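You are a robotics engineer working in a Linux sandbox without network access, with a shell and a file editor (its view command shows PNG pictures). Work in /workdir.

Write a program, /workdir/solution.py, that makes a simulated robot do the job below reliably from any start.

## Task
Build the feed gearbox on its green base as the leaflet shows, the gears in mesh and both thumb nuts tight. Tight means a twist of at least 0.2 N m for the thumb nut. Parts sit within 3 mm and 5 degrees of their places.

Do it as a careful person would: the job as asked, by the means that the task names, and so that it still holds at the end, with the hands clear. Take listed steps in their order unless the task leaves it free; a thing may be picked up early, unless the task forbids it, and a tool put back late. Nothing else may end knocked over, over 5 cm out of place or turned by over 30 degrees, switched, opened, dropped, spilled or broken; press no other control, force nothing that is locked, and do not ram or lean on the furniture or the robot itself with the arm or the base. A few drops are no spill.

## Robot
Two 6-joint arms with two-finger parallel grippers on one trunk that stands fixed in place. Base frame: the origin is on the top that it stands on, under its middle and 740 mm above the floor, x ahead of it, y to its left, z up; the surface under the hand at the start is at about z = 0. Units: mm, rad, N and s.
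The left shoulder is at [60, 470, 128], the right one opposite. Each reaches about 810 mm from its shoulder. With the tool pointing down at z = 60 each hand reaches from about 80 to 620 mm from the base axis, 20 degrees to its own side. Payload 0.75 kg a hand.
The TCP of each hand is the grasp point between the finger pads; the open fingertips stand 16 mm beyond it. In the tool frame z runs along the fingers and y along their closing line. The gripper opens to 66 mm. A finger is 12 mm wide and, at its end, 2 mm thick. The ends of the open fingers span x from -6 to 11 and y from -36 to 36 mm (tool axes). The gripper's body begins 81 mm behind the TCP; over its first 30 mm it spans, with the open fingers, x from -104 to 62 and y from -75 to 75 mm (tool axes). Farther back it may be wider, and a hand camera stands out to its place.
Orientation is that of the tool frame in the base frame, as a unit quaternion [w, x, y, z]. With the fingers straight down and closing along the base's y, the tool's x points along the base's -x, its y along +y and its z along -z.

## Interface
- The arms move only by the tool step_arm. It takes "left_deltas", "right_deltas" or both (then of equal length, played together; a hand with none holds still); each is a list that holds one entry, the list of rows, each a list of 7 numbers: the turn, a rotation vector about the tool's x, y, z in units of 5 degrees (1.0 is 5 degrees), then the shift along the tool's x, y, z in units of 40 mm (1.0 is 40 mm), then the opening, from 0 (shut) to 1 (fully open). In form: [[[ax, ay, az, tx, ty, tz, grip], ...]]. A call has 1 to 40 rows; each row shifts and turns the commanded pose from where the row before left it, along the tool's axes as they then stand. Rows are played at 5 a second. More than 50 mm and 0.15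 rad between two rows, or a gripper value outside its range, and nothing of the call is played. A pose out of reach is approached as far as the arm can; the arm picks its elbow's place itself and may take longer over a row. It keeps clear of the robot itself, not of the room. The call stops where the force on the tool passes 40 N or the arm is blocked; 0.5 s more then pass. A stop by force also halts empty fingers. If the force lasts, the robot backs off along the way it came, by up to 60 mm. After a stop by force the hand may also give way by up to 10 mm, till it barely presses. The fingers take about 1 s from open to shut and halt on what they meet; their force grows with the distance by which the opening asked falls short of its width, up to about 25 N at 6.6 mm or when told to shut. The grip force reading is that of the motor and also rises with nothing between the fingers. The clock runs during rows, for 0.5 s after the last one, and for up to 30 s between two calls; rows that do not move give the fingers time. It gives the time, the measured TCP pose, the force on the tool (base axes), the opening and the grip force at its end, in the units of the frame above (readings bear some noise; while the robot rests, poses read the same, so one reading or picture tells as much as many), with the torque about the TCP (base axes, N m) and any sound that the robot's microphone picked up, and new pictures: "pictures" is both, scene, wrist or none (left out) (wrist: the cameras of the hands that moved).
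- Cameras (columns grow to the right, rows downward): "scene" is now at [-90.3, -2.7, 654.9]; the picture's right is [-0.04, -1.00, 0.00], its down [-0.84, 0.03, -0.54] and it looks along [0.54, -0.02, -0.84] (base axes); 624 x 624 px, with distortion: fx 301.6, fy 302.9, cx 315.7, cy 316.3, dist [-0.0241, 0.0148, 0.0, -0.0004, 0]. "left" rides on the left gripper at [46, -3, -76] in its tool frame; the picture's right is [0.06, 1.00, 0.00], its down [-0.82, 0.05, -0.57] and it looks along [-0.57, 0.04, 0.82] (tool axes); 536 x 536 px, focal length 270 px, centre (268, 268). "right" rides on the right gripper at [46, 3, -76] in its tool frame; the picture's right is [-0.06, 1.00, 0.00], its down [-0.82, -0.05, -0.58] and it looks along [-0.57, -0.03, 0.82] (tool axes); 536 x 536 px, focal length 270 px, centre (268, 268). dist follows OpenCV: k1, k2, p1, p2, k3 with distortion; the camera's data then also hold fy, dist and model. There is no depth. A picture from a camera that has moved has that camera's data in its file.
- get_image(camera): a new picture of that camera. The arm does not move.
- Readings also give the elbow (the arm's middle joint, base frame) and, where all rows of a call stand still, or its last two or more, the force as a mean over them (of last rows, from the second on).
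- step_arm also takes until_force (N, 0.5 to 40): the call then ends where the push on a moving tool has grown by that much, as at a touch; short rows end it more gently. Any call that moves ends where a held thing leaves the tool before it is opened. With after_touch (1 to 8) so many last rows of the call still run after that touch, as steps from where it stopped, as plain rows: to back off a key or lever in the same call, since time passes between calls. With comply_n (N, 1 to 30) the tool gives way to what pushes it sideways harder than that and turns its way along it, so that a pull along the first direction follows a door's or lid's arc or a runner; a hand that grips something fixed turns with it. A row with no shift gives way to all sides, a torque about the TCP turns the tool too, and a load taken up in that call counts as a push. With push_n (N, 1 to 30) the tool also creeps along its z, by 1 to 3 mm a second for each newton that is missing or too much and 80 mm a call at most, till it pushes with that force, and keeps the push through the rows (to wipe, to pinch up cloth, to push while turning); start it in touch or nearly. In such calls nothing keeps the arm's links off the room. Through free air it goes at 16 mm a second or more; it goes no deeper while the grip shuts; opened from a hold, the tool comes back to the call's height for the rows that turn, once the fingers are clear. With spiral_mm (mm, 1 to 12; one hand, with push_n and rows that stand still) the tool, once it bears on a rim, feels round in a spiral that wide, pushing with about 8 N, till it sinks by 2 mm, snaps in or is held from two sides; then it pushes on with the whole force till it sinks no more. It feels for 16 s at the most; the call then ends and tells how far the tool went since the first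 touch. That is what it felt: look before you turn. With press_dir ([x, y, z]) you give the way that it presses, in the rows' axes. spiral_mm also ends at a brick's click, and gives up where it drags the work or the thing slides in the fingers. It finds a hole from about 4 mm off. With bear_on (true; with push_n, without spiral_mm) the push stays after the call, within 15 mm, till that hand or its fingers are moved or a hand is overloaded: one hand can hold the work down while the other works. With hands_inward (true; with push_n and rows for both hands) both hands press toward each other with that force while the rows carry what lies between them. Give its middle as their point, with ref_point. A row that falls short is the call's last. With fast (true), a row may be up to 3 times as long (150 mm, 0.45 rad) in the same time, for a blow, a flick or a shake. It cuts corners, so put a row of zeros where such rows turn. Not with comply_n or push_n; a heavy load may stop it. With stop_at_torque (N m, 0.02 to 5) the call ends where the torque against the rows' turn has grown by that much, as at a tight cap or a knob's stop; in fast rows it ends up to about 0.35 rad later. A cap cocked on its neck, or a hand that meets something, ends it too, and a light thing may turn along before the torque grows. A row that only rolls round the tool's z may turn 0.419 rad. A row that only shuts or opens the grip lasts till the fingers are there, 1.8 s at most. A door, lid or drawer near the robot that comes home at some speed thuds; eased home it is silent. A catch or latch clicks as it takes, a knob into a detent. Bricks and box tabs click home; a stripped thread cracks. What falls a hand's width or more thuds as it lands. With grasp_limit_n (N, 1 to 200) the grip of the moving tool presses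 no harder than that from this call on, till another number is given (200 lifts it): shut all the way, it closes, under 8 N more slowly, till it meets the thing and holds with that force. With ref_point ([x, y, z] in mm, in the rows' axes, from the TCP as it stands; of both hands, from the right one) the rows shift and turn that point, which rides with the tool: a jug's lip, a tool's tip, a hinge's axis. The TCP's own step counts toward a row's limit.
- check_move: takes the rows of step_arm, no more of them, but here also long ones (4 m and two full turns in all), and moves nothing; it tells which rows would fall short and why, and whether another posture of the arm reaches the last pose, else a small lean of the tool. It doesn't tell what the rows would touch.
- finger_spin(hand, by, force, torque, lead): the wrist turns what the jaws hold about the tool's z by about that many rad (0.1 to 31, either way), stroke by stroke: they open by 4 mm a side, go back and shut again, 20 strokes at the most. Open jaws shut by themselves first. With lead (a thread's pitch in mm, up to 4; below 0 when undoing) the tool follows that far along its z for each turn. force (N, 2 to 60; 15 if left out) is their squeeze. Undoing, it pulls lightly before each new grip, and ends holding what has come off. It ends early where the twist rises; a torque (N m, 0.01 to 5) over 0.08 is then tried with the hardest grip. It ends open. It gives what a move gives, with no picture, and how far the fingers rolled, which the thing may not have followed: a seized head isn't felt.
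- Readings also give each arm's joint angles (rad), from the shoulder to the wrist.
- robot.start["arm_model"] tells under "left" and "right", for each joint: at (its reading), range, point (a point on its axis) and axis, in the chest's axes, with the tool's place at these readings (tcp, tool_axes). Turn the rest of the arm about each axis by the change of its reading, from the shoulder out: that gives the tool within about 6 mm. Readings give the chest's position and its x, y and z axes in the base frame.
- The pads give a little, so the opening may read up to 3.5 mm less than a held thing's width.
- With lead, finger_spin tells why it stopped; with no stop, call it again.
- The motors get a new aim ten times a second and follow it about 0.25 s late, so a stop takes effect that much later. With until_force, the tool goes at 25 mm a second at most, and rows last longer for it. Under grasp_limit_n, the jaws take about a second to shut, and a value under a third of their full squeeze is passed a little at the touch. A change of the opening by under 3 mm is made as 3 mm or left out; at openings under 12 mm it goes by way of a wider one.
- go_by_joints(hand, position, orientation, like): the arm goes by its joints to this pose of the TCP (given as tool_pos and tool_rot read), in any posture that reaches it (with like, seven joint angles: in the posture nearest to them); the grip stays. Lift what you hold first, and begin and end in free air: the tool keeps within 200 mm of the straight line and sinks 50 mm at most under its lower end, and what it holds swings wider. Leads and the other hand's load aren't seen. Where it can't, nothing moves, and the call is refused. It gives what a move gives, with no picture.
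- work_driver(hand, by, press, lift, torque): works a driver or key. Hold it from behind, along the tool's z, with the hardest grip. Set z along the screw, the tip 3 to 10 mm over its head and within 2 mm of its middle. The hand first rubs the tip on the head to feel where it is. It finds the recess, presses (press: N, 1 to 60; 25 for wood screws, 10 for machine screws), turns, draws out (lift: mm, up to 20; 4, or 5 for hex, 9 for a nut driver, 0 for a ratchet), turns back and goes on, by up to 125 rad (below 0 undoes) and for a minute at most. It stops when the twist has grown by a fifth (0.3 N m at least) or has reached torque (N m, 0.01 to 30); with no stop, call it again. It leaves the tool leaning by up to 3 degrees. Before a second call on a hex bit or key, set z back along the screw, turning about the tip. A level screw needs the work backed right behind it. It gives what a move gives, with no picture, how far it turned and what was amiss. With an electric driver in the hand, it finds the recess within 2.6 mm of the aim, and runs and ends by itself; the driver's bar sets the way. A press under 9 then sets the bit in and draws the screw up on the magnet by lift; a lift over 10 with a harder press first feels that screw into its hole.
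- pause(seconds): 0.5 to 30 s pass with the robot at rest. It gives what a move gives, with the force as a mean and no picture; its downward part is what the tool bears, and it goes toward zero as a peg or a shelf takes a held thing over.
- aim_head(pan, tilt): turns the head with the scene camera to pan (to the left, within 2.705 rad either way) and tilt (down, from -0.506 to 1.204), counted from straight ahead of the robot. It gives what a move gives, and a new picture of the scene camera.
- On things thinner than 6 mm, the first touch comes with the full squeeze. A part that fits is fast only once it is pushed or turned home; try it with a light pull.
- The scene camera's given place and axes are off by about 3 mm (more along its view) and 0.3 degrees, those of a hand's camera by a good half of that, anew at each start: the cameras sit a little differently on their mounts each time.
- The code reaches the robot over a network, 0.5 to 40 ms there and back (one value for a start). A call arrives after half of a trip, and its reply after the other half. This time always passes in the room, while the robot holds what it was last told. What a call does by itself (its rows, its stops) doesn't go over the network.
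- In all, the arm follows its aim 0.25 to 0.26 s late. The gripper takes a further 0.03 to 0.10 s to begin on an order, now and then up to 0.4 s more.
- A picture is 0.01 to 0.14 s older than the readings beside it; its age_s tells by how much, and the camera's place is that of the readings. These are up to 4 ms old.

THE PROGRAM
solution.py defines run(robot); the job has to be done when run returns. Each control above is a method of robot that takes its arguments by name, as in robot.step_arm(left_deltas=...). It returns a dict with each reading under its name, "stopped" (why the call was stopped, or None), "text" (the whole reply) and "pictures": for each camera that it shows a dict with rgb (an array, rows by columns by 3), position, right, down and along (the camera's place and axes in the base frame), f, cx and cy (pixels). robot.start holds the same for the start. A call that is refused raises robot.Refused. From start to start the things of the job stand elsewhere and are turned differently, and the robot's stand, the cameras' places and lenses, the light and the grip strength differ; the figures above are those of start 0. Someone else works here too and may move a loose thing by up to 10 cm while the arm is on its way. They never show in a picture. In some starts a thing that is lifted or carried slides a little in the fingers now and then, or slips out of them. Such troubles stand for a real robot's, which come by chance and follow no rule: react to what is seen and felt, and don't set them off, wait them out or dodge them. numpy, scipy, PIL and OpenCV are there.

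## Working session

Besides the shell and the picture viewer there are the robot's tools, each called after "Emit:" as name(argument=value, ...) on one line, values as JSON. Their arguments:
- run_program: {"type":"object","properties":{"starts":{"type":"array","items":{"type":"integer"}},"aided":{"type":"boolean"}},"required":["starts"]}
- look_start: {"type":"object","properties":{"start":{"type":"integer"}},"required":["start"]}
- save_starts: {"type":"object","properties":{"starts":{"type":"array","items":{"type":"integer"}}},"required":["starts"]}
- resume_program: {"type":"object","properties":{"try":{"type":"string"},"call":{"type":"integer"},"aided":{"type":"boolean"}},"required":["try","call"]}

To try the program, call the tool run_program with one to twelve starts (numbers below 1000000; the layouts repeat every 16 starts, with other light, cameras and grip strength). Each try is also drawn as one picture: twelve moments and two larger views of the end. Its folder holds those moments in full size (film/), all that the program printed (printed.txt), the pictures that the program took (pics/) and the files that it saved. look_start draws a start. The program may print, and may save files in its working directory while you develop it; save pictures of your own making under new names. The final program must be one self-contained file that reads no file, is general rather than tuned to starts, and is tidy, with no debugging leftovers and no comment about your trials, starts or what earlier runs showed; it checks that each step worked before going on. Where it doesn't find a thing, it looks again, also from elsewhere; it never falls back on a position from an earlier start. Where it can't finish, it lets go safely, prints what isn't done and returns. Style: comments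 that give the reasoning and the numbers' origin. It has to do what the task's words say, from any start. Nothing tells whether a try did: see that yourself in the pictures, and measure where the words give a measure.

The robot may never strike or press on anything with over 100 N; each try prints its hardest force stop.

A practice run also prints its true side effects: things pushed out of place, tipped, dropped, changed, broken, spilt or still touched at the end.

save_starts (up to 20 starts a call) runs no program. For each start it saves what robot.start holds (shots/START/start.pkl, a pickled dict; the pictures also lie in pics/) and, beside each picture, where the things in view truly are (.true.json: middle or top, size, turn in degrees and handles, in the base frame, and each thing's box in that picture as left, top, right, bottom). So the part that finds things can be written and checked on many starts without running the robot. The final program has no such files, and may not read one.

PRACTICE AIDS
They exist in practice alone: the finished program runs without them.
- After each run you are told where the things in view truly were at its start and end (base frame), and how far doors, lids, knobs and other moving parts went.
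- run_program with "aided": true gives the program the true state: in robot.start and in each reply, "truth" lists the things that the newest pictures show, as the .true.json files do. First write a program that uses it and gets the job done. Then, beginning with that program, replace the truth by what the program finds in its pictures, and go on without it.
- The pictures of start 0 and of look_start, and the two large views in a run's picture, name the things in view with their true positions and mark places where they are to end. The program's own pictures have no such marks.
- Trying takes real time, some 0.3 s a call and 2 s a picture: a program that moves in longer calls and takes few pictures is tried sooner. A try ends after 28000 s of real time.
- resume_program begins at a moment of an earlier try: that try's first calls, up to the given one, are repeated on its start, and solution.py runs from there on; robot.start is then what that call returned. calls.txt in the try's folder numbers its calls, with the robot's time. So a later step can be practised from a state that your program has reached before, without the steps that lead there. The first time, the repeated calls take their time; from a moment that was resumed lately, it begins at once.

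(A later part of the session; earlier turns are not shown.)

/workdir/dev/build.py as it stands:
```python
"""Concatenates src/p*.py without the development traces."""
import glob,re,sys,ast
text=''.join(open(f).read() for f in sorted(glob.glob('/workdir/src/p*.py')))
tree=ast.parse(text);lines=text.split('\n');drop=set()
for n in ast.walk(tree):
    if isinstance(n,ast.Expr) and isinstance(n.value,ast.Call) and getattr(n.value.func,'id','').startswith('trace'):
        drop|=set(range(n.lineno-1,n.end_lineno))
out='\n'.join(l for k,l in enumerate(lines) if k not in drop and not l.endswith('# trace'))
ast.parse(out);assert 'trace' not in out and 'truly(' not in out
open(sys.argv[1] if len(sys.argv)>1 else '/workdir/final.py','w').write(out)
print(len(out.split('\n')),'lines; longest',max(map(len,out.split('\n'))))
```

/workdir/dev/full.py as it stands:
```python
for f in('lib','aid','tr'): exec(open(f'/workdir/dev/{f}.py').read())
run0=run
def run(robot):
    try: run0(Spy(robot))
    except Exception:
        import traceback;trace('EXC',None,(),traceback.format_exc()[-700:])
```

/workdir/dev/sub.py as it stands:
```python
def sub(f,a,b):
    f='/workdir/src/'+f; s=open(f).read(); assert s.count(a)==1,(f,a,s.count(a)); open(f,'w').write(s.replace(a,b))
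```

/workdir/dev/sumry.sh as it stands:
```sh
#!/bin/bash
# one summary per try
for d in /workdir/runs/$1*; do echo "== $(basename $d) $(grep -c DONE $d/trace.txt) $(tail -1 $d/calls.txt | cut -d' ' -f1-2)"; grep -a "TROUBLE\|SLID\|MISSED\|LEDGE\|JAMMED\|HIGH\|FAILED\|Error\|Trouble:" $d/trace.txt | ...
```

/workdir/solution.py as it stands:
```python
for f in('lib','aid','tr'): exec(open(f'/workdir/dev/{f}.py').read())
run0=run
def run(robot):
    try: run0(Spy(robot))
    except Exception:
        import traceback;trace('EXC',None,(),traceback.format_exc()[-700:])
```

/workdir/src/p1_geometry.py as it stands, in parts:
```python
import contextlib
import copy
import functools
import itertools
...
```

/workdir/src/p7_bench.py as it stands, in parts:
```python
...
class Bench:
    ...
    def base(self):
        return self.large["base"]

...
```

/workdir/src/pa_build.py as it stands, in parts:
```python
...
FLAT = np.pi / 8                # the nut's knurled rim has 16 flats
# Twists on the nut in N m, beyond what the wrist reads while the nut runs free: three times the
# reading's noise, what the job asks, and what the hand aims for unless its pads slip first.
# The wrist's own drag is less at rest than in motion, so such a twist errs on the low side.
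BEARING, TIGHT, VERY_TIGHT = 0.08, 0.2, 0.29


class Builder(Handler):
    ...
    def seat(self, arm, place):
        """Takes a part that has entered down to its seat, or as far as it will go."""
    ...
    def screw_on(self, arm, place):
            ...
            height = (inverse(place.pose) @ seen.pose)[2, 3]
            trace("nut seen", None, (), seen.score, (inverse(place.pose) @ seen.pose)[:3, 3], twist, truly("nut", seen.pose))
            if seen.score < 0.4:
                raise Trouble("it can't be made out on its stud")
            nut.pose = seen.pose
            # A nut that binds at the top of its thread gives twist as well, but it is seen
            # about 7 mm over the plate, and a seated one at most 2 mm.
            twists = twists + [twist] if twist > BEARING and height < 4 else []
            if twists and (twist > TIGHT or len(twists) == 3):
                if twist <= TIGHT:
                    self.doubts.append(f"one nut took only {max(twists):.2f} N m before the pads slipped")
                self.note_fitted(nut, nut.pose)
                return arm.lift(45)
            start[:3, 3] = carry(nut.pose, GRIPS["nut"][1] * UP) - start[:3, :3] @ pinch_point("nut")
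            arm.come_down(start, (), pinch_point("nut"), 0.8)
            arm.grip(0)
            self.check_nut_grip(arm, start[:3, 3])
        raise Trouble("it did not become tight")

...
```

```bash
cd /workdir; cat > /tmp/e.py <<'E'
exec(open('/workdir/dev/sub.py').read())
sub('pa_build.py','''# Twists on the nut in N m, beyond what the wrist reads while the nut runs free: three times the
# reading's noise, what the job asks, and what the hand aims for unless its pads slip first.
# The wrist's own drag is less at rest than in motion, so such a twist errs on the low side.
BEARING, TIGHT, VERY_TIGHT = 0.08, 0.2, 0.29
''','''# Twists on the nut in N m, beyond what the wrist reads while the nut runs free: three times the
# reading's noise, what the job asks, that and twice the noise, and what the hand aims for unless
# its pads slip first. The thread's own drag is left out, so such a twist errs on the low side.
BEARING, TIGHT, SURELY_TIGHT, VERY_TIGHT = 0.08, 0.2, 0.25, 0.29
''')
sub('pa_build.py','''            if twists and (twist > TIGHT or len(twists) == 3):
                if twist <= TIGHT:
''','''            if twists and (twist > SURELY_TIGHT or len(twists) == 3):
                if max(twists) <= TIGHT:
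''')
sub('p1_geometry.py','''import contextlib
import copy
''','''"""Builds the feed gearbox on its green base, in the leaflet's order.

The arms read several mm and degrees off and the fits have a few tenths of a mm of play, so the
work is steered by pictures and finished by feel:
- The head camera charts the table. Each arm is calibrated on pictures of the base.
- A hand camera measures each part by fitting a model of its edges: where it lies, how it sits
  in the fingers, and where it is over the base.
- The soft arm feels the part onto its shaft or into its hole, and a last picture confirms the seat.
- The nuts are turned down stroke by stroke, and the wrist's torque tells when they are tight.
A part that slips out is looked for, stood up if it has tumbled, and taken again.
"""

import contextlib
import copy
''')
E
python3 /tmp/e.py; python3 dev/build.py solution.py; cp solution.py dev/final_a.py
```

```text
2332 lines; longest 140
```

Emit:
run_program(starts=[67])

```text
start 67: the program ran to its end; ended at 1192 s after 425 calls; force stops 0; side effects: none; picture: runs/042_start67/film.png
truly, at the start (base frame, mm): gear shaft middle [267.0, 330.0, 38.0], turned -59.0 degrees; flanged bush middle [212.0, 297.0, 30.0], turned -59.0 degrees; gear shaft middle [296.0, 282.0, 38.0], turned -59.0 degrees; flanged bush middle [241.0, 249.0, 30.0], turned -59.0 degrees; gear shaft middle [325.0, 234.0, 38.0], turned -59.0 degrees; flanged bush middle [270.0, 201.0, 30.0], turned -59.0 degrees; small pinion middle [140.0, -341.0, 13.0], turned 128.0 degrees; double gear middle [409.0, -342.0, 13.0], turned 121.0 degrees; spacer collar middle [288.0, -288.0, 17.0], turned -6.0 degrees; output gear middle [111.0, -239.0, 6.0], turned 67.0 degrees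; bearing plate middle [336.0, -12.0, 25.0], turned -83.0 degrees; thumb nut middle [322.0, -151.0, 19.0], turned 85.0 degrees; thumb nut middle [420.0, -101.0, 9.0], turned -92.0 degrees; gear board middle [256.0, -250.0, 5.0], turned -91.0 degrees; plate rest middle [336.0, -12.0, 10.0], turned -83.0 degrees; shaft board middle [269.0, 266.0, 10.0], turned -59.0 degrees
truly, at the end (base frame, mm): flanged bush middle [230.0, -40.0, 59.0], turned -81.0 degrees; gear shaft middle [230.0, 40.0, 40.0], turned -98.0 degrees; flanged bush middle [230.0, 40.0, 59.0], turned -75.0 degrees; flanged bush middle [230.0, 0.0, 59.0], turned -90.0 degrees; double gear middle [230.0, 0.0, 35.0], turned -167.0 degrees; output gear middle [230.0, -40.0, 42.0], turned 48.0 degrees; bearing plate middle [230.0, 0.0, 54.0], turned -90.0 degrees; thumb nut middle [231.0, 92.0, 68.0], turned 124.0 degrees; thumb nut middle [230.0, -92.0, 68.0], turned 13.0 degrees; shaft board middle [268.0, 266.0, 10.0], turned -59.0 degrees; gear board middle [256.0, -250.0, 5.0], turned -91.0 degrees
The gearbox is built, with both nuts tight.
```

```bash
cd /workdir; ls runs | tail -3; cmp solution.py dev/final_a.py && echo same; cat runs/042_start67/printed.txt; grep -n "SURELY_TIGHT\|clearest_three\|range(12):" src/*.py | cut -c1-150
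```

```text
041_start71
041_start78
042_start67
same
The gearbox is built, with both nuts tight.
src/p7_bench.py:202:        clearest_three = sorted(mounts, key=lambda mount: -mount[0])[:3]
src/p7_bench.py:203:        arm.set_mount(np.median([change for _, change in clearest_three], 0))
src/pa_build.py:25:BEARING, TIGHT, SURELY_TIGHT, VERY_TIGHT = 0.08, 0.2, 0.25, 0.29
src/pa_build.py:342:            if twists and (twist > SURELY_TIGHT or len(twists) == 3):
src/pa_build.py:391:        for attempt in range(12):
```

View /workdir/runs/042_start67/film.png

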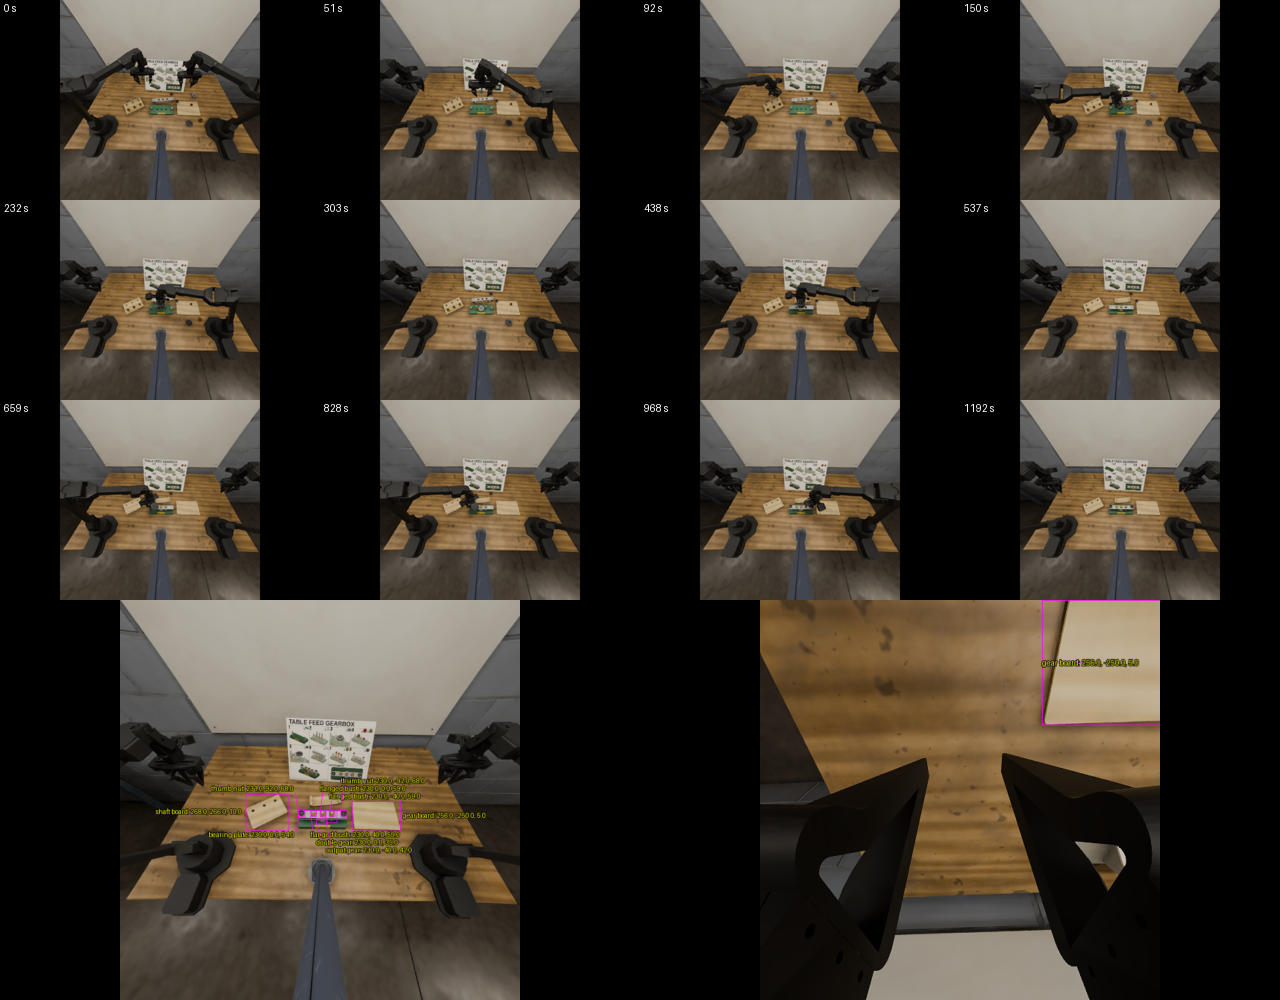

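```bash
cd /workdir; cp dev/full.py solution.py; df -h /workdir | tail -1
```

```text
/dev/vda        252G   26G   56G  32% /
```

Emit:
run_program(starts=[1000,1001,1002,1003,1004,1005,1006,1007,1008,1009,1010,1011])

```text
start 1000: the program ran to its end; ended at 1275 s after 451 calls; force stops 0; side effects: none; picture: runs/043_start1000/film.png
truly, at the start (base frame, mm): gear shaft middle [160.0, 317.0, 38.0], turned -78.0 degrees; flanged bush middle [97.0, 304.0, 30.0], turned -78.0 degrees; gear shaft middle [172.0, 263.0, 38.0], turned -78.0 degrees; flanged bush middle [109.0, 249.0, 30.0], turned -78.0 degrees; gear shaft middle [184.0, 208.0, 38.0], turned -78.0 degrees; flanged bush middle [121.0, 194.0, 30.0], turned -78.0 degrees; small pinion middle [26.0, -252.0, 13.0], turned -87.0 degrees; double gear middle [107.0, -42.0, 13.0], turned 5.0 degrees; spacer collar middle [286.0, -149.0, 17.0], turned -118.0 degrees; output gear middle [396.0, -212.0, 6.0], turned -129.0 degrees; bearing plate middle [355.0, 65.0, 25.0], turned -96.0 degrees; thumb nut middle [372.0, -128.0, 9.0], turned 41.0 degrees; thumb nut middle [388.0, -289.0, 9.0], turned 99.0 degrees; plate rest middle [355.0, 65.0, 10.0], turned -96.0 degrees; gear board middle [238.0, -252.0, 5.0], turned -91.0 degrees; gearbox base middle [230.0, 0.0, 35.0], turned -90.0 degrees
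truly, at the end (base frame, mm): gear shaft middle [230.0, -41.0, 40.0], turned -120.0 degrees; flanged bush middle [230.0, -41.0, 59.0], turned 14.0 degrees; gear shaft middle [230.0, 40.0, 40.0], turned -91.0 degrees; flanged bush middle [230.0, 40.0, 59.0], turned -61.0 degrees; gear shaft middle [230.0, 0.0, 40.0], turned -87.0 degrees; flanged bush middle [230.0, 0.0, 59.0], turned -75.0 degrees; small pinion middle [230.0, 40.0, 35.0], turned -104.0 degrees; double gear middle [230.0, 0.0, 35.0], turned -13.0 degrees; output gear middle [230.0, -41.0, 42.0], turned -91.0 degrees; bearing plate middle [230.0, 0.0, 54.0], turned -90.0 degrees; thumb nut middle [230.0, 92.0, 68.0], turned 83.0 degrees; thumb nut middle [230.0, -92.0, 68.0], turned -109.0 degrees; gear board middle [238.0, -252.0, 5.0], turned -91.0 degrees; shaft board middle [140.0, 256.0, 10.0], turned -78.0 degrees
Trouble with the pinion: it slipped out of the fingers.
The gearbox is built, with both nuts tight.

start 1001: the program ran to its end; ended at 1202 s after 414 calls; force stops 0; side effects: none; picture: runs/043_start1001/film.png
truly, at the start (base frame, mm): gear shaft middle [173.0, 337.0, 38.0], turned -91.0 degrees; flanged bush middle [109.0, 338.0, 30.0], turned -91.0 degrees; gear shaft middle [172.0, 281.0, 38.0], turned -91.0 degrees; flanged bush middle [108.0, 282.0, 30.0], turned -91.0 degrees; gear shaft middle [171.0, 225.0, 38.0], turned -91.0 degrees; flanged bush middle [107.0, 226.0, 30.0], turned -91.0 degrees; small pinion middle [391.0, -90.0, 13.0], turned -51.0 degrees; double gear middle [187.0, -130.0, 22.0], turned 139.0 degrees; spacer collar middle [436.0, -231.0, 7.0], turned -123.0 degrees; output gear middle [107.0, -261.0, 6.0],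 turned -5.0 degrees; bearing plate middle [359.0, 68.0, 25.0], turned -69.0 degrees; thumb nut middle [168.0, -276.0, 9.0], turned 13.0 degrees; thumb nut middle [403.0, -154.0, 9.0], turned -46.0 degrees; plate rest middle [359.0, 68.0, 10.0], turned -69.0 degrees; gear board middle [269.0, -198.0, 5.0], turned -90.0 degrees; gearbox base middle [230.0, 50.0, 35.0], turned -90.0 degrees
truly, at the end (base frame, mm): flanged bush middle [230.0, 9.0, 59.0], turned -46.0 degrees; gear shaft middle [230.0, 90.0, 40.0], turned -95.0 degrees; flanged bush middle [230.0, 90.0, 59.0], turned -74.0 degrees; flanged bush middle [230.0, 50.0, 59.0], turned -89.0 degrees; double gear middle [230.0, 50.0, 35.0], turned 63.0 degrees; output gear middle [230.0, 9.0, 42.0], turned -7.0 degrees; bearing plate middle [230.0, 50.0, 54.0], turned -90.0 degrees; thumb nut middle [230.0, -42.0, 68.0], turned 165.0 degrees; thumb nut middle [230.0, 142.0, 68.0], turned 1.0 degrees; shaft board middle [140.0, 282.0, 10.0], turned -90.0 degrees; gear board middle [269.0, -198.0, 5.0], turned -90.0 degrees
The gearbox is built, with both nuts tight.

start 1002: the program ran to its end; ended at 1233 s after 433 calls; force stops 0; side effects: none; picture: runs/043_start1002/film.png
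truly, at the start (base frame, mm): gear shaft middle [350.0, 284.0, 38.0], turned -77.0 degrees; flanged bush middle [288.0, 269.0, 30.0], turned -77.0 degrees; gear shaft middle [363.0, 229.0, 38.0], turned -77.0 degrees; flanged bush middle [301.0, 215.0, 30.0], turned -77.0 degrees; gear shaft middle [376.0, 174.0, 38.0], turned -77.0 degrees; flanged bush middle [313.0, 160.0, 30.0], turned -77.0 degrees; small pinion middle [91.0, -264.0, 13.0], turned 85.0 degrees; double gear middle [82.0, -169.0, 13.0], turned 78.0 degrees; spacer collar middle [96.0, -44.0, 7.0], turned 18.0 degrees; output gear middle [174.0, -341.0, 13.0], turned 134.0 degrees; bearing plate middle [375.0, -2.0, 25.0], turned -101.0 degrees; thumb nut middle [419.0, -249.0, 9.0], turned 145.0 degrees; thumb nut middle [460.0, -387.0, 9.0], turned -153.0 degrees; plate rest middle [375.0, -2.0, 10.0], turned -101.0 degrees; gearbox base middle [230.0, 0.0, 35.0], turned -90.0 degrees; shaft board middle [332.0, 222.0, 10.0], turned -77.0 degrees
truly, at the end (base frame, mm): gear shaft middle [230.0, -40.0, 40.0], turned -126.0 degrees; flanged bush middle [230.0, -40.0, 59.0], turned -105.0 degrees; gear shaft middle [230.0, 40.0, 40.0], turned -106.0 degrees; flanged bush middle [230.0, 40.0, 59.0], turned -104.0 degrees; gear shaft middle [230.0, 0.0, 40.0], turned -105.0 degrees; flanged bush middle [230.0, 0.0, 59.0], turned -109.0 degrees; small pinion middle [230.0, 40.0, 35.0], turned 81.0 degrees; double gear middle [230.0, 0.0, 35.0], turned 67.0 degrees; output gear middle [230.0, -40.0, 42.0], turned -132.0 degrees; bearing plate middle [230.0, 0.0, 54.0], turned -90.0 degrees; thumb nut middle [230.0, 92.0, 68.0], turned -153.0 degrees; thumb nut middle [230.0, -92.0, 68.0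], turned 28.0 degrees; gear board middle [260.0, -250.0, 5.0], turned -90.0 degrees; shaft board middle [331.0, 223.0, 10.0], turned -77.0 degrees
The gearbox is built, with both nuts tight.

start 1003: the program ran to its end; ended at 1216 s after 408 calls; force stops 0; side effects: none; picture: runs/043_start1003/film.png
truly, at the start (base frame, mm): gear shaft middle [280.0, 317.0, 38.0], turned -103.0 degrees; flanged bush middle [217.0, 332.0, 30.0], turned -103.0 degrees; gear shaft middle [267.0, 263.0, 38.0], turned -103.0 degrees; flanged bush middle [205.0, 277.0, 30.0], turned -103.0 degrees; gear shaft middle [254.0, 208.0, 38.0], turned -103.0 degrees; flanged bush middle [192.0, 223.0, 30.0], turned -103.0 degrees; small pinion middle [377.0, -232.0, 13.0], turned 33.0 degrees; double gear middle [51.0, -224.0, 13.0], turned -12.0 degrees; spacer collar middle [35.0, -154.0, 7.0], turned 130.0 degrees; output gear middle [250.0, -275.0, 16.0], turned -99.0 degrees; bearing plate middle [346.0, -6.0, 25.0], turned -83.0 degrees; thumb nut middle [427.0, -317.0, 9.0], turned 115.0 degrees; thumb nut middle [247.0, -414.0, 9.0], turned 48.0 degrees; plate rest middle [346.0, -6.0, 10.0], turned -83.0 degrees; gearbox base middle [230.0, 0.0, 35.0], turned -90.0 degrees; gear board middle [260.0, -250.0, 5.0], turned -90.0 degrees
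truly, at the end (base frame, mm): gear shaft middle [230.0, -40.0, 40.0], turned -150.0 degrees; flanged bush middle [230.0, -41.0, 59.0], turned -135.0 degrees; gear shaft middle [230.0, 40.0, 40.0], turned -122.0 degrees; flanged bush middle [230.0, 40.0, 59.0], turned -120.0 degrees; gear shaft middle [230.0, 0.0, 40.0], turned -122.0 degrees; flanged bush middle [230.0, 0.0, 59.0], turned -120.0 degrees; small pinion middle [230.0, 41.0, 35.0], turned 81.0 degrees; double gear middle [230.0, 0.0, 35.0], turned 13.0 degrees; output gear middle [230.0, -41.0, 42.0], turned -76.0 degrees; bearing plate middle [230.0, 0.0, 54.0], turned -90.0 degrees; thumb nut middle [230.0, 92.0, 68.0], turned 176.0 degrees; thumb nut middle [230.0, -92.0, 68.0], turned -140.0 degrees; shaft board middle [236.0, 270.0, 10.0], turned -103.0 degrees; gear board middle [260.0, -250.0, 5.0], turned -90.0 degrees
The gearbox is built, with both nuts tight.

start 1004: the program ran to its end; ended at 1245 s after 443 calls; force stops 0; side effects: none; picture: runs/043_start1004/film.png
truly, at the start (base frame, mm): gear shaft middle [271.0, 335.0, 38.0], turned -67.0 degrees; flanged bush middle [212.0, 310.0, 30.0], turned -67.0 degrees; gear shaft middle [293.0, 284.0, 38.0], turned -67.0 degrees; flanged bush middle [234.0, 259.0, 30.0], turned -67.0 degrees; gear shaft middle [315.0, 233.0, 38.0], turned -67.0 degrees; flanged bush middle [256.0, 207.0, 30.0], turned -67.0 degrees; small pinion middle [384.0, -117.0, 13.0], turned -108.0 degrees; double gear middle [265.0, -391.0, 19.0], turned 25.0 degrees; spacer collar middle [279.0, -270.0, 17.0], turned 84.0 degrees; output gear middle [83.0, -306.0, 6.0], turned 106.0 degrees; bearing plate middle [355.0, 38.0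, 25.0], turned -116.0 degrees; thumb nut middle [439.0, -257.0, 9.0], turned 140.0 degrees; thumb nut middle [283.0, -193.0, 19.0], turned -51.0 degrees; plate rest middle [355.0, 38.0, 10.0], turned -116.0 degrees; gearbox base middle [230.0, 0.0, 35.0], turned -90.0 degrees; shaft board middle [263.0, 271.0, 10.0], turned -67.0 degrees
truly, at the end (base frame, mm): gear shaft middle [230.0, -40.0, 40.0], turned -104.0 degrees; flanged bush middle [230.0, -40.0, 59.0], turned -89.0 degrees; gear shaft middle [230.0, 40.0, 40.0], turned -105.0 degrees; flanged bush middle [230.0, 40.0, 59.0], turned -89.0 degrees; gear shaft middle [230.0, 0.0, 40.0], turned -106.0 degrees; flanged bush middle [230.0, 0.0, 59.0], turned -89.0 degrees; small pinion middle [230.0, 40.0, 35.0], turned -95.0 degrees; double gear middle [230.0, 0.0, 35.0], turned -89.0 degrees; output gear middle [230.0, -40.0, 42.0], turned 103.0 degrees; bearing plate middle [230.0, 0.0, 54.0], turned -90.0 degrees; thumb nut middle [230.0, -92.0, 68.0], turned -55.0 degrees; thumb nut middle [230.0, 92.0, 68.0], turned -5.0 degrees; gear board middle [315.0, -278.0, 5.0], turned -104.0 degrees; shaft board middle [263.0, 273.0, 10.0], turned -66.0 degrees
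Trouble with the double gear: it slipped out of the fingers.
The gearbox is built, with both nuts tight.

start 1005: the program ran to its end; ended at 1180 s after 416 calls; force stops 0; side effects: none; picture: runs/043_start1005/film.png
truly, at the start (base frame, mm): gear shaft middle [304.0, 386.0, 38.0], turned -89.0 degrees; flanged bush middle [240.0, 385.0, 30.0], turned -89.0 degrees; gear shaft middle [305.0, 330.0, 38.0], turned -89.0 degrees; flanged bush middle [241.0, 329.0, 30.0], turned -89.0 degrees; gear shaft middle [306.0, 274.0, 38.0], turned -89.0 degrees; flanged bush middle [242.0, 273.0, 30.0], turned -89.0 degrees; small pinion middle [401.0, -69.0, 13.0], turned -35.0 degrees; double gear middle [406.0, -211.0, 13.0], turned -22.0 degrees; spacer collar middle [25.0, -230.0, 7.0], turned 92.0 degrees; output gear middle [120.0, -113.0, 6.0], turned -58.0 degrees; bearing plate middle [379.0, 109.0, 25.0], turned -79.0 degrees; thumb nut middle [266.0, -237.0, 19.0], turned -62.0 degrees; thumb nut middle [137.0, -317.0, 9.0], turned 114.0 degrees; gear board middle [270.0, -133.0, 5.0], turned -92.0 degrees; plate rest middle [379.0, 109.0, 10.0], turned -79.0 degrees; shaft board middle [273.0, 330.0, 10.0], turned -89.0 degrees
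truly, at the end (base frame, mm): gear shaft middle [230.0, 60.0, 40.0], turned -136.0 degrees; flanged bush middle [230.0, 60.0, 59.0], turned -135.0 degrees; gear shaft middle [230.0, 140.0, 40.0], turned -139.0 degrees; flanged bush middle [230.0, 140.0, 59.0], turned -105.0 degrees; gear shaft middle [230.0, 100.0, 40.0], turned -120.0 degrees; flanged bush middle [230.0, 100.0, 59.0], turned -104.0 degrees; small pinion middle [230.0, 140.0, 35.0], turned -48.0 degrees; double gear middle [230.0, 100.0, 35.0], turned 12.0 degrees; output gear middle [230.0, 60.0, 42.0], turned -62.0 degrees; bearing plate middle [229.0, 100.0, 54.0], turned -90.0 degrees; thumb nut middle [230.0, 192.0, 68.0], turned 130.0 degrees; thumb nut middle [229.0, 8.0, 68.0], turned -133.0 degrees; shaft board middle [273.0, 330.0, 10.0], turned -89.0 degrees; gear board middle [270.0, -133.0, 5.0], turned -92.0 degrees; gearbox base middle [230.0, 100.0, 35.0], turned -90.0 degrees; plate rest middle [379.0, 109.0, 10.0], turned -79.0 degrees
The gearbox is built, with both nuts tight.

start 1006: the program ran to its end; ended at 1320 s after 476 calls; force stops 0; side effects: none; picture: runs/043_start1006/film.png
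truly, at the start (base frame, mm): gear shaft middle [202.0, 223.0, 38.0], turned -94.0 degrees; flanged bush middle [138.0, 226.0, 30.0], turned -94.0 degrees; gear shaft middle [198.0, 167.0, 38.0], turned -94.0 degrees; flanged bush middle [134.0, 171.0, 30.0], turned -94.0 degrees; gear shaft middle [195.0, 111.0, 38.0], turned -94.0 degrees; flanged bush middle [131.0, 115.0, 30.0], turned -94.0 degrees; small pinion middle [473.0, -302.0, 13.0], turned -167.0 degrees; double gear middle [315.0, -353.0, 23.0], turned 49.0 degrees; spacer collar middle [375.0, -266.0, 7.0], turned -129.0 degrees; output gear middle [10.0, -169.0, 6.0], turned -125.0 degrees; bearing plate middle [352.0, -63.0, 25.0], turned -112.0 degrees; thumb nut middle [193.0, -474.0, 9.0], turned 73.0 degrees; thumb nut middle [387.0, -326.0, 9.0], turned 178.0 degrees; plate rest middle [352.0, -63.0, 10.0], turned -112.0 degrees; leaflet middle [573.0, -12.0, 133.0], turned -103.0 degrees; gearbox base middle [230.0, -100.0, 35.0], turned -90.0 degrees
truly, at the end (base frame, mm): gear shaft middle [230.0, -140.0, 40.0], turned -30.0 degrees; flanged bush middle [230.0, -140.0, 59.0], turned 46.0 degrees; gear shaft middle [229.0, -60.0, 40.0], turned -104.0 degrees; flanged bush middle [229.0, -60.0, 59.0], turned 31.0 degrees; gear shaft middle [229.0, -100.0, 40.0], turned -107.0 degrees; flanged bush middle [229.0, -100.0, 59.0], turned -120.0 degrees; small pinion middle [229.0, -60.0, 35.0], turned -92.0 degrees; double gear middle [229.0, -100.0, 35.0], turned 92.0 degrees; output gear middle [230.0, -141.0, 42.0], turned -174.0 degrees; bearing plate middle [229.0, -100.0, 54.0], turned -90.0 degrees; thumb nut middle [230.0, -192.0, 68.0], turned -121.0 degrees; thumb nut middle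 [228.0, -8.0, 68.0], turned -13.0 degrees; gear board middle [260.0, -350.0, 5.0], turned -90.0 degrees; shaft board middle [166.0, 170.0, 10.0], turned -93.0 degrees; gearbox base middle [229.0, -100.0, 35.0], turned -89.0 degrees
Trouble with the bush: the hand can't set it down in this grip.
The gearbox is built, with both nuts tight.

start 1007: the program ran to its end; ended at 3151 s after 725 calls; force stops 0; side effects: none; picture: runs/043_start1007/film.png
truly, at the start (base frame, mm): gear shaft middle [322.0, 316.0, 38.0], turned -121.0 degrees; flanged bush middle [267.0, 349.0, 30.0], turned -121.0 degrees; gear shaft middle [293.0, 268.0, 38.0], turned -121.0 degrees; flanged bush middle [238.0, 301.0, 30.0], turned -121.0 degrees; gear shaft middle [264.0, 220.0, 38.0], turned -121.0 degrees; flanged bush middle [209.0, 253.0, 30.0], turned -121.0 degrees; small pinion middle [367.0, 73.0, 13.0], turned -164.0 degrees; double gear middle [322.0, -144.0, 13.0], turned -171.0 degrees; spacer collar middle [236.0, -395.0, 7.0], turned -151.0 degrees; output gear middle [276.0, -258.0, 6.0], turned 160.0 degrees; bearing plate middle [285.0, 41.0, 25.0], turned -91.0 degrees; thumb nut middle [179.0, -195.0, 19.0], turned 95.0 degrees; thumb nut middle [109.0, -140.0, 19.0], turned -8.0 degrees; leaflet middle [527.0, 29.0, 133.0], turned -86.0 degrees; plate rest middle [285.0, 41.0, 10.0], turned -91.0 degrees; shaft board middle [266.0, 285.0, 10.0], turned -121.0 degrees
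truly, at the end (base frame, mm): gear shaft middle [180.0, 10.0, 40.0], turned -175.0 degrees; flanged bush middle [267.0, 349.0, 30.0], turned -122.0 degrees; gear shaft middle [180.0, 90.0, 40.0], turned -154.0 degrees; flanged bush middle [238.0, 302.0, 30.0], turned -122.0 degrees; gear shaft middle [180.0, 50.0, 40.0], turned -152.0 degrees; flanged bush middle [209.0, 254.0, 30.0], turned -122.0 degrees; small pinion middle [367.0, 73.0, 13.0], turned -164.0 degrees; double gear middle [243.0, 43.0, 16.0], turned -30.0 degrees; spacer collar middle [236.0, -395.0, 7.0], turned -151.0 degrees; output gear middle [276.0, -258.0, 6.0], turned 160.0 degrees; bearing plate middle [310.0, 40.0, 25.0], turned -95.0 degrees; thumb nut middle [179.0, -195.0, 19.0], turned 95.0 degrees; thumb nut middle [109.0, -140.0, 19.0], turned -8.0 degrees; shaft board middle [265.0, 285.0, 10.0], turned -122.0 degrees; gear board middle [128.0, -219.0, 5.0], turned -92.0 degrees
Trouble with the double gear: it slipped out of the fingers.
Trouble with the double gear: it was not found.
Trouble with the double gear: it was not found.
Trouble with the double gear: it was not found.
Trouble with the double gear: it was not found.
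Trouble with the double gear: it was not found.
Trouble with the double gear: it was not found.
Trouble with the double gear: it was not found.
Trouble with the double gear: it was not found.
Trouble with the double gear: it was not found.
Trouble with the double gear: it was not found.
Trouble with the double gear: the right hand has no clear way.
The job is not finished, as the double gear could not be fitted. Not fitted: double gear, pinion, collar, output gear, plate, bush, bush, bush, nut, nut.

start 1008: the program ran to its end; ended at 1251 s after 441 calls; force stops 0; side effects: none; picture: runs/043_start1008/film.png
truly, at the start (base frame, mm): gear shaft middle [275.0, 387.0, 38.0], turned -94.0 degrees; flanged bush middle [212.0, 391.0, 30.0], turned -94.0 degrees; gear shaft middle [271.0, 331.0, 38.0], turned -94.0 degrees; flanged bush middle [207.0, 336.0, 30.0], turned -94.0 degrees; gear shaft middle [267.0, 275.0, 38.0], turned -94.0 degrees; flanged bush middle [203.0, 280.0, 30.0], turned -94.0 degrees; small pinion middle [436.0, -158.0, 13.0], turned 101.0 degrees; double gear middle [312.0, -93.0, 13.0], turned 164.0 degrees; spacer collar middle [338.0, 18.0, 7.0], turned -95.0 degrees; output gear middle [76.0, -319.0, 6.0], turned 130.0 degrees; bearing plate middle [244.0, 114.0, 25.0], turned -93.0 degrees; thumb nut middle [381.0, -123.0, 9.0], turned 14.0 degrees; thumb nut middle [315.0, -220.0, 9.0], turned 147.0 degrees; leaflet middle [473.0, 192.0, 133.0], turned -89.0 degrees; plate rest middle [244.0, 114.0, 10.0], turned -93.0 degrees; shaft board middle [239.0, 333.0, 10.0], turned -94.0 degrees
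truly, at the end (base frame, mm): gear shaft middle [130.0, 59.0, 40.0], turned -152.0 degrees; flanged bush middle [130.0, 59.0, 59.0], turned -151.0 degrees; gear shaft middle [130.0, 140.0, 40.0], turned -141.0 degrees; flanged bush middle [130.0, 140.0, 59.0], turned -120.0 degrees; gear shaft middle [130.0, 100.0, 40.0], turned -122.0 degrees; flanged bush middle [130.0, 99.0, 59.0], turned -120.0 degrees; double gear middle [130.0, 99.0, 35.0], turned -166.0 degrees; output gear middle [130.0, 59.0, 42.0], turned -7.0 degrees; bearing plate middle [130.0, 99.0, 54.0], turned -90.0 degrees; thumb nut middle [130.0, 192.0, 68.0], turned 135.0 degrees; thumb nut middle [130.0, 8.0, 68.0], turned -152.0 degrees; shaft board middle [239.0, 334.0, 10.0], turned -94.0 degrees; leaflet middle [473.0, 192.0, 133.0], turned -89.0 degrees; gear board middle [160.0, -150.0, 5.0], turned -90.0 degrees; plate rest middle [244.0, 114.0, 10.0], turned -93.0 degrees
The gearbox is built, with both nuts tight.

start 1009: the program ran to its end; ended at 1232 s after 410 calls; force stops 0; side effects: none; picture: runs/043_start1009/film.png
truly, at the start (base frame, mm): gear shaft middle [120.0, 312.0, 38.0], turned -63.0 degrees; flanged bush middle [64.0, 282.0, 30.0], turned -63.0 degrees; gear shaft middle [146.0, 262.0, 38.0], turned -63.0 degrees; flanged bush middle [89.0, 232.0, 30.0], turned -63.0 degrees; gear shaft middle [172.0, 212.0, 38.0], turned -63.0 degrees; flanged bush middle [115.0, 183.0, 30.0], turned -63.0 degrees; small pinion middle [315.0, -76.0, 13.0], turned 118.0 degrees; double gear middle [87.0, -241.0, 13.0], turned 165.0 degrees; spacer collar middle [201.0, -403.0, 7.0], turned -177.0 degrees; output gear middle [384.0, -289.0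, 6.0], turned 33.0 degrees; bearing plate middle [359.0, 88.0, 25.0], turned -113.0 degrees; thumb nut middle [280.0, -209.0, 19.0], turned 171.0 degrees; thumb nut middle [246.0, -318.0, 19.0], turned -70.0 degrees; plate rest middle [359.0, 88.0, 10.0], turned -113.0 degrees; gearbox base middle [230.0, 0.0, 35.0], turned -90.0 degrees; gear board middle [271.0, -253.0, 5.0], turned -92.0 degrees
truly, at the end (base frame, mm): gear shaft middle [230.0, -40.0, 40.0], turned 30.0 degrees; flanged bush middle [230.0, -40.0, 59.0], turned -45.0 degrees; gear shaft middle [230.0, 40.0, 40.0], turned -59.0 degrees; flanged bush middle [230.0, 40.0, 59.0], turned -60.0 degrees; gear shaft middle [230.0, 0.0, 40.0], turned -60.0 degrees; flanged bush middle [230.0, 0.0, 59.0], turned -60.0 degrees; small pinion middle [230.0, 40.0, 35.0], turned -157.0 degrees; double gear middle [230.0, 0.0, 35.0], turned 141.0 degrees; output gear middle [230.0, -40.0, 42.0], turned 76.0 degrees; bearing plate middle [230.0, 0.0, 54.0], turned -90.0 degrees; thumb nut middle [230.0, 92.0, 68.0], turned -154.0 degrees; thumb nut middle [230.0, -92.0, 68.0], turned 74.0 degrees; gear board middle [271.0, -253.0, 5.0], turned -92.0 degrees; shaft board middle [117.0, 248.0, 10.0], turned -62.0 degrees; plate rest middle [359.0, 88.0, 10.0], turned -113.0 degrees
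The gearbox is built, with both nuts tight.

start 1010: the program ran to its end; ended at 1386 s after 485 calls; force stops 0; side effects: none; picture: runs/043_start1010/film.png
truly, at the start (base frame, mm): gear shaft middle [354.0, 368.0, 38.0], turned -125.0 degrees; flanged bush middle [302.0, 405.0, 30.0], turned -125.0 degrees; gear shaft middle [322.0, 323.0, 38.0], turned -125.0 degrees; flanged bush middle [269.0, 360.0, 30.0], turned -125.0 degrees; gear shaft middle [289.0, 277.0, 38.0], turned -125.0 degrees; flanged bush middle [237.0, 314.0, 30.0], turned -125.0 degrees; small pinion middle [161.0, -291.0, 13.0], turned 157.0 degrees; double gear middle [219.0, -125.0, 23.0], turned 91.0 degrees; spacer collar middle [401.0, -142.0, 7.0], turned -88.0 degrees; output gear middle [274.0, -350.0, 6.0], turned -134.0 degrees; bearing plate middle [344.0, 99.0, 25.0], turned -109.0 degrees; thumb nut middle [293.0, -158.0, 19.0], turned 174.0 degrees; thumb nut middle [93.0, 25.0, 9.0], turned 27.0 degrees; gear board middle [281.0, -154.0, 5.0], turned -94.0 degrees; plate rest middle [344.0, 99.0, 10.0], turned -109.0 degrees; gearbox base middle [230.0, 100.0, 35.0], turned -90.0 degrees
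truly, at the end (base frame, mm): gear shaft middle [230.0, 60.0, 40.0], turned -165.0 degrees; flanged bush middle [230.0, 60.0, 59.0], turned 179.0 degrees; gear shaft middle [231.0, 140.0, 40.0], turned -150.0 degrees; flanged bush middle [230.0, 140.0, 59.0], turned -150.0 degrees; gear shaft middle [230.0, 100.0, 40.0], turned -150.0 degrees; flanged bush middle [230.0, 100.0, 59.0], turned -151.0 degrees; small pinion middle [230.0, 140.0, 35.0], turned -11.0 degrees; double gear middle [230.0, 100.0, 35.0], turned 116.0 degrees; output gear middle [230.0, 60.0, 42.0], turned -35.0 degrees; bearing plate middle [230.0, 100.0, 54.0], turned -90.0 degrees; thumb nut middle [230.0, 8.0, 68.0], turned -37.0 degrees; thumb nut middle [231.0, 192.0, 68.0], turned -23.0 degrees; shaft board middle [295.0, 341.0, 10.0], turned -125.0 degrees; gear board middle [281.0, -154.0, 5.0], turned -94.0 degrees; gearbox base middle [231.0, 100.0, 35.0], turned -90.0 degrees; plate rest middle [344.0, 99.0, 10.0], turned -109.0 degrees
Trouble with the nut: it slipped out of the fingers.
Trouble with the nut: it slipped out of the fingers.
The gearbox is built, with both nuts tight.

start 1011: the program ran to its end; ended at 1249 s after 453 calls; force stops 0; side effects: none; picture: runs/043_start1011/film.png
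truly, at the start (base frame, mm): gear shaft middle [267.0, 330.0, 38.0], turned -59.0 degrees; flanged bush middle [212.0, 297.0, 30.0], turned -59.0 degrees; gear shaft middle [296.0, 282.0, 38.0], turned -59.0 degrees; flanged bush middle [241.0, 249.0, 30.0], turned -59.0 degrees; gear shaft middle [325.0, 234.0, 38.0], turned -59.0 degrees; flanged bush middle [270.0, 201.0, 30.0], turned -59.0 degrees; small pinion middle [140.0, -341.0, 13.0], turned 128.0 degrees; double gear middle [409.0, -342.0, 13.0], turned 121.0 degrees; spacer collar middle [288.0, -288.0, 17.0], turned -6.0 degrees; output gear middle [111.0, -239.0, 6.0], turned 67.0 degrees; bearing plate middle [336.0, -12.0, 25.0], turned -83.0 degrees; thumb nut middle [322.0, -151.0, 19.0], turned 85.0 degrees; thumb nut middle [420.0, -101.0, 9.0], turned -92.0 degrees; plate rest middle [336.0, -12.0, 10.0], turned -83.0 degrees; gearbox base middle [230.0, 0.0, 35.0], turned -90.0 degrees; gear board middle [256.0, -250.0, 5.0], turned -91.0 degrees
truly, at the end (base frame, mm): gear shaft middle [230.0, -40.0, 40.0], turned -95.0 degrees; flanged bush middle [230.0, -41.0, 59.0], turned -90.0 degrees; gear shaft middle [230.0, 40.0, 40.0], turned -97.0 degrees; flanged bush middle [230.0, 40.0, 59.0], turned -75.0 degrees; gear shaft middle [230.0, 0.0, 40.0], turned -80.0 degrees; flanged bush middle [230.0, 0.0, 59.0], turned -76.0 degrees; small pinion middle [230.0, 40.0, 35.0], turned -106.0 degrees; double gear middle [230.0, 0.0, 35.0], turned 169.0 degrees; output gear middle [230.0, -40.0, 42.0], turned 48.0 degrees; bearing plate middle [230.0, 0.0, 54.0], turned -90.0 degrees; thumb nut middle [229.0, 92.0, 68.0], turned 125.0 degrees; thumb nut middle [231.0, -92.0, 68.0],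 turned 20.0 degrees; shaft board middle [268.0, 266.0, 10.0], turned -59.0 degrees; gear board middle [256.0, -250.0, 5.0], turned -91.0 degrees
The gearbox is built, with both nuts tight.
```

```bash
cd /workdir; dev/sumry.sh 043 140 6; grep -n "" runs/043_start1007/trace.txt | sed -n 55,100p | cut -d: -f2- | cut -c1-200
```

```text
== 043_start1000 1 451 1275.4
080 c108 TROUBLE it slipped out of the fingers
093 c125 hold pinion 0.49 0.59 SLID [ 0.21 -0.05 2.51 -0.26 -0.12 1.68] 18.70 
198 c253 HIGH 
== 043_start1001 1 414 1202.1
== 043_start1002 1 433 1232.7
168 c217 LEDGE 
== 043_start1003 1 408 1216.1
039 c52 HIGH 
211 c264 MISSED 
== 043_start1004 1 443 1245.2
063 c83 TROUBLE it slipped out of the fingers
181 c235 MISSED 
== 043_start1005 1 416 1180.2
== 043_start1006 1 476 1319.7
024 c35 MISSED 
046 c65 MISSED 
054 c76 MISSED 
102 c144 hold pinion 0.56 0.65 SLID [ 0.02 -0.25 4.07 0.04 -0.74 -0.23] 18.60 
151 c207 hold plate 0.57 0.85 SLID [ 0.71 -0.2 2.43 0.69 0.61 0.3 ] 35.40 
167 c224 TROUBLE the hand can't set it down in this grip
== 043_start1007 0 725 3151.1
031 c42 hold shaft 0.28 0.70 SLID [ 0.21 0.03 18.72 -0.28 0.38 0. ] 10.70 
063 c80 TROUBLE it slipped out of the fingers
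281 c170 TROUBLE it was not found
491 c257 TROUBLE it was not found
697 c325 TROUBLE it was not found
905 c399 TROUBLE it was not found
== 043_start1008 1 441 1250.9
186 c229 HIGH 
195 c241 LEDGE 
199 c244 LEDGE 
203 c247 LEDGE 
== 043_start1009 1 410 1232.5
025 c32 HIGH 
== 043_start1010 1 485 1386.5
053 c69 HIGH 
068 c85 MISSED 
086 c104 hold pinion 0.78 0.81 SLID [-1.43 -0.56 2.65 -0.97 0.41 -0.64] 19.20 
209 c258 TROUBLE it slipped out of the fingers
226 c275 TROUBLE it slipped out of the fingers
== 043_start1011 1 453 1249.0
038 c52 MISSED 
157 c202 MISSED 
168 c213 LEDGE 
055 c72 survey [('double gear', [312, -147]), ('output gear', [266, -261])]
056 c73 examine double gear double gear 0.83 280 output gear 0.76 196 [ 316.57 -149.08   -1.63] 0.04 
057 c74 examine double gear double gear 0.84 279 [ 316.25 -149.06   -1.52] 0.35 
058 c77 closed 31.10 [-0.47 -0.38 -0.02]
059 c78 hold double gear 0.74 0.74  [ 0.07 -0.17  0.14 -0.37 -0.86 -0.02] 31.10 
060 c79 hold double gear 0.78 0.78  [ 0.17 -0.19  3.69  0.13 -0.62  0.03] 31.10 
061 c79 register 0.87 171 [-0.53 -1.26  0.46  0.41 -0.03 -0.03]
062 c80 SHORT right [360. 358. 358.] [1.29 0.63 0.91 0.1  1.57 0.13] [1.29 0.67 0.91 0.1  1.58 0.12] [187.  45. 145.] clock: 217.5
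063 c80 TROUBLE it slipped out of the fingers
064 c84 suspects [[316, -149, -1], [318, -61, 0], [278, -63, 0], [330, 135, 0], [274, 55, 20], [180, 47, 22]]
065 c85 register 0.85 217 [ 0.01  0.32 -0.15 -0.09  0.    0.07]
066 c85 released 0.03 222 [ 0.27 -0.46 -0.15] 
067 c88 hunt double gear [ 316.17 -149.04   11.48] 0.05 280 [ 334.45 -154.84   13.  ] 0.15 
068 c88 hunt double gear [278.27 -63.7   13.  ] 0.13 45 [293.43 -44.22  13.16] 0.16 
069 c89 hunt double gear [318.09 -61.71  13.  ] 0.09 207 [296.2  -50.65  23.19] 31.60 
070 c91 hunt double gear [330.03 135.37  13.  ] 0.04 196 [340.43 104.15  13.17] 0.18 
071 c92 hunt double gear [274.46  55.93  33.  ] 0.09 280 [301.19  42.92  33.28] 0.62 
072 c92 hunt double gear [180.93  47.4   35.  ] 0.11 240 [185.27  51.6   34.8 ] 0.13 
073 c92 survey [('double gear', [246, 39]), ('output gear', [266, -261])]
074 c93 examine output gear double gear 0.33 247 output gear 0.94 196 [239.84  38.47  16.95] 10.34 
075 c95 survey [('double gear', [262, -258])]
076 c96 examine output gear double gear 0.42 280 output gear 0.77 196 [ 269.4  -263.72   -2.05] 0.17 
077 c102 hunt double gear [180.  50.  35.] 0.02 235 [175.05  41.04  35.04] 0.18 
078 c102 hunt double gear [180.   0.  35.] 0.02 225 [173.99  -5.91  35.09] 0.02 
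079 c102 hunt double gear [230.  50.  13.] 0.30 126 [238.22  39.65  18.71] 17.40 
080 c102 hunt double gear [130.  50.  13.] 0.16 196 [147.33  23.17  23.36] 33.88 
081 c102 hunt double gear [180. 100.  35.] 0.03 240 [173.25  85.33  35.  ] 0.01 
082 c102 hunt double gear [230.   0.  13.] 0.12 183 [258.96 -28.76  13.34] 0.34 
083 c102 hunt double gear [230. 100.  13.] 0.07 172 [244.25  87.78  13.14] 0.18 
084 c102 hunt double gear [130. 100.  13.] 0.08 179 [138.29  87.25  12.94] 0.03 
085 c102 hunt double gear [180. -50.  35.] 0.19 193 [178.18 -66.15  26.03] 38.71 
086 c102 hunt double gear [280.  50.  33.] 0.19 132 [302.43  38.47  20.72] 9.60 
087 c102 hunt double gear [80. 50. 13.] 0.05 280 [52.94 44.8  13.27] 0.30 
088 c102 hunt double gear [230. -50.  13.] 0.12 183 [259.11 -29.15  12.93] 0.18 
089 c102 hunt double gear [280. 100.  33.] 0.17 135 [285.9  106.21  12.98] 0.24 
090 c102 hunt double gear [330.  50.  13.] 0.20 67 [322.62  61.16  12.88] 0.36 
091 c102 hunt double gear [30. 50. 13.] 0.08 280 [22.98 26.75 12.96] 0.50 
092 c102 hunt double gear [330. 100.  13.] 0.19 67 [323.98  81.19  12.98] 0.45 
093 c104 hunt double gear [130.   0.  13.] 0.11 192 [134.62  17.94  13.01] 0.26 
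094 c104 hunt double gear [180. 150.  35.] 0.29 213 [211.91 159.68  24.75] 37.22 
095 c104 hunt double gear [130. -50.  13.] 0.08 222 [136.66 -54.87  13.  ] 0.13 
096 c104 hunt double gear [80.  0. 13.] 0.02 280 [62.6  -8.14 13.05] 0.38 
097 c105 hunt double gear [280.   0.  33.] 0.10 280 [305.34  27.04  33.11] 0.39 
098 c105 hunt double gear [330.   0.  13.] 0.10 280 [305.48  27.15  32.87] 0.18 
099 c105 hunt double gear [330. -50.  13.] 0.10 187 [304.9  -61.87  21.39] 22.03 
100 c105 hunt double gear [380.   0.  13.] 0.05 280 [404.31  25.03  13.29] 0.15 
```

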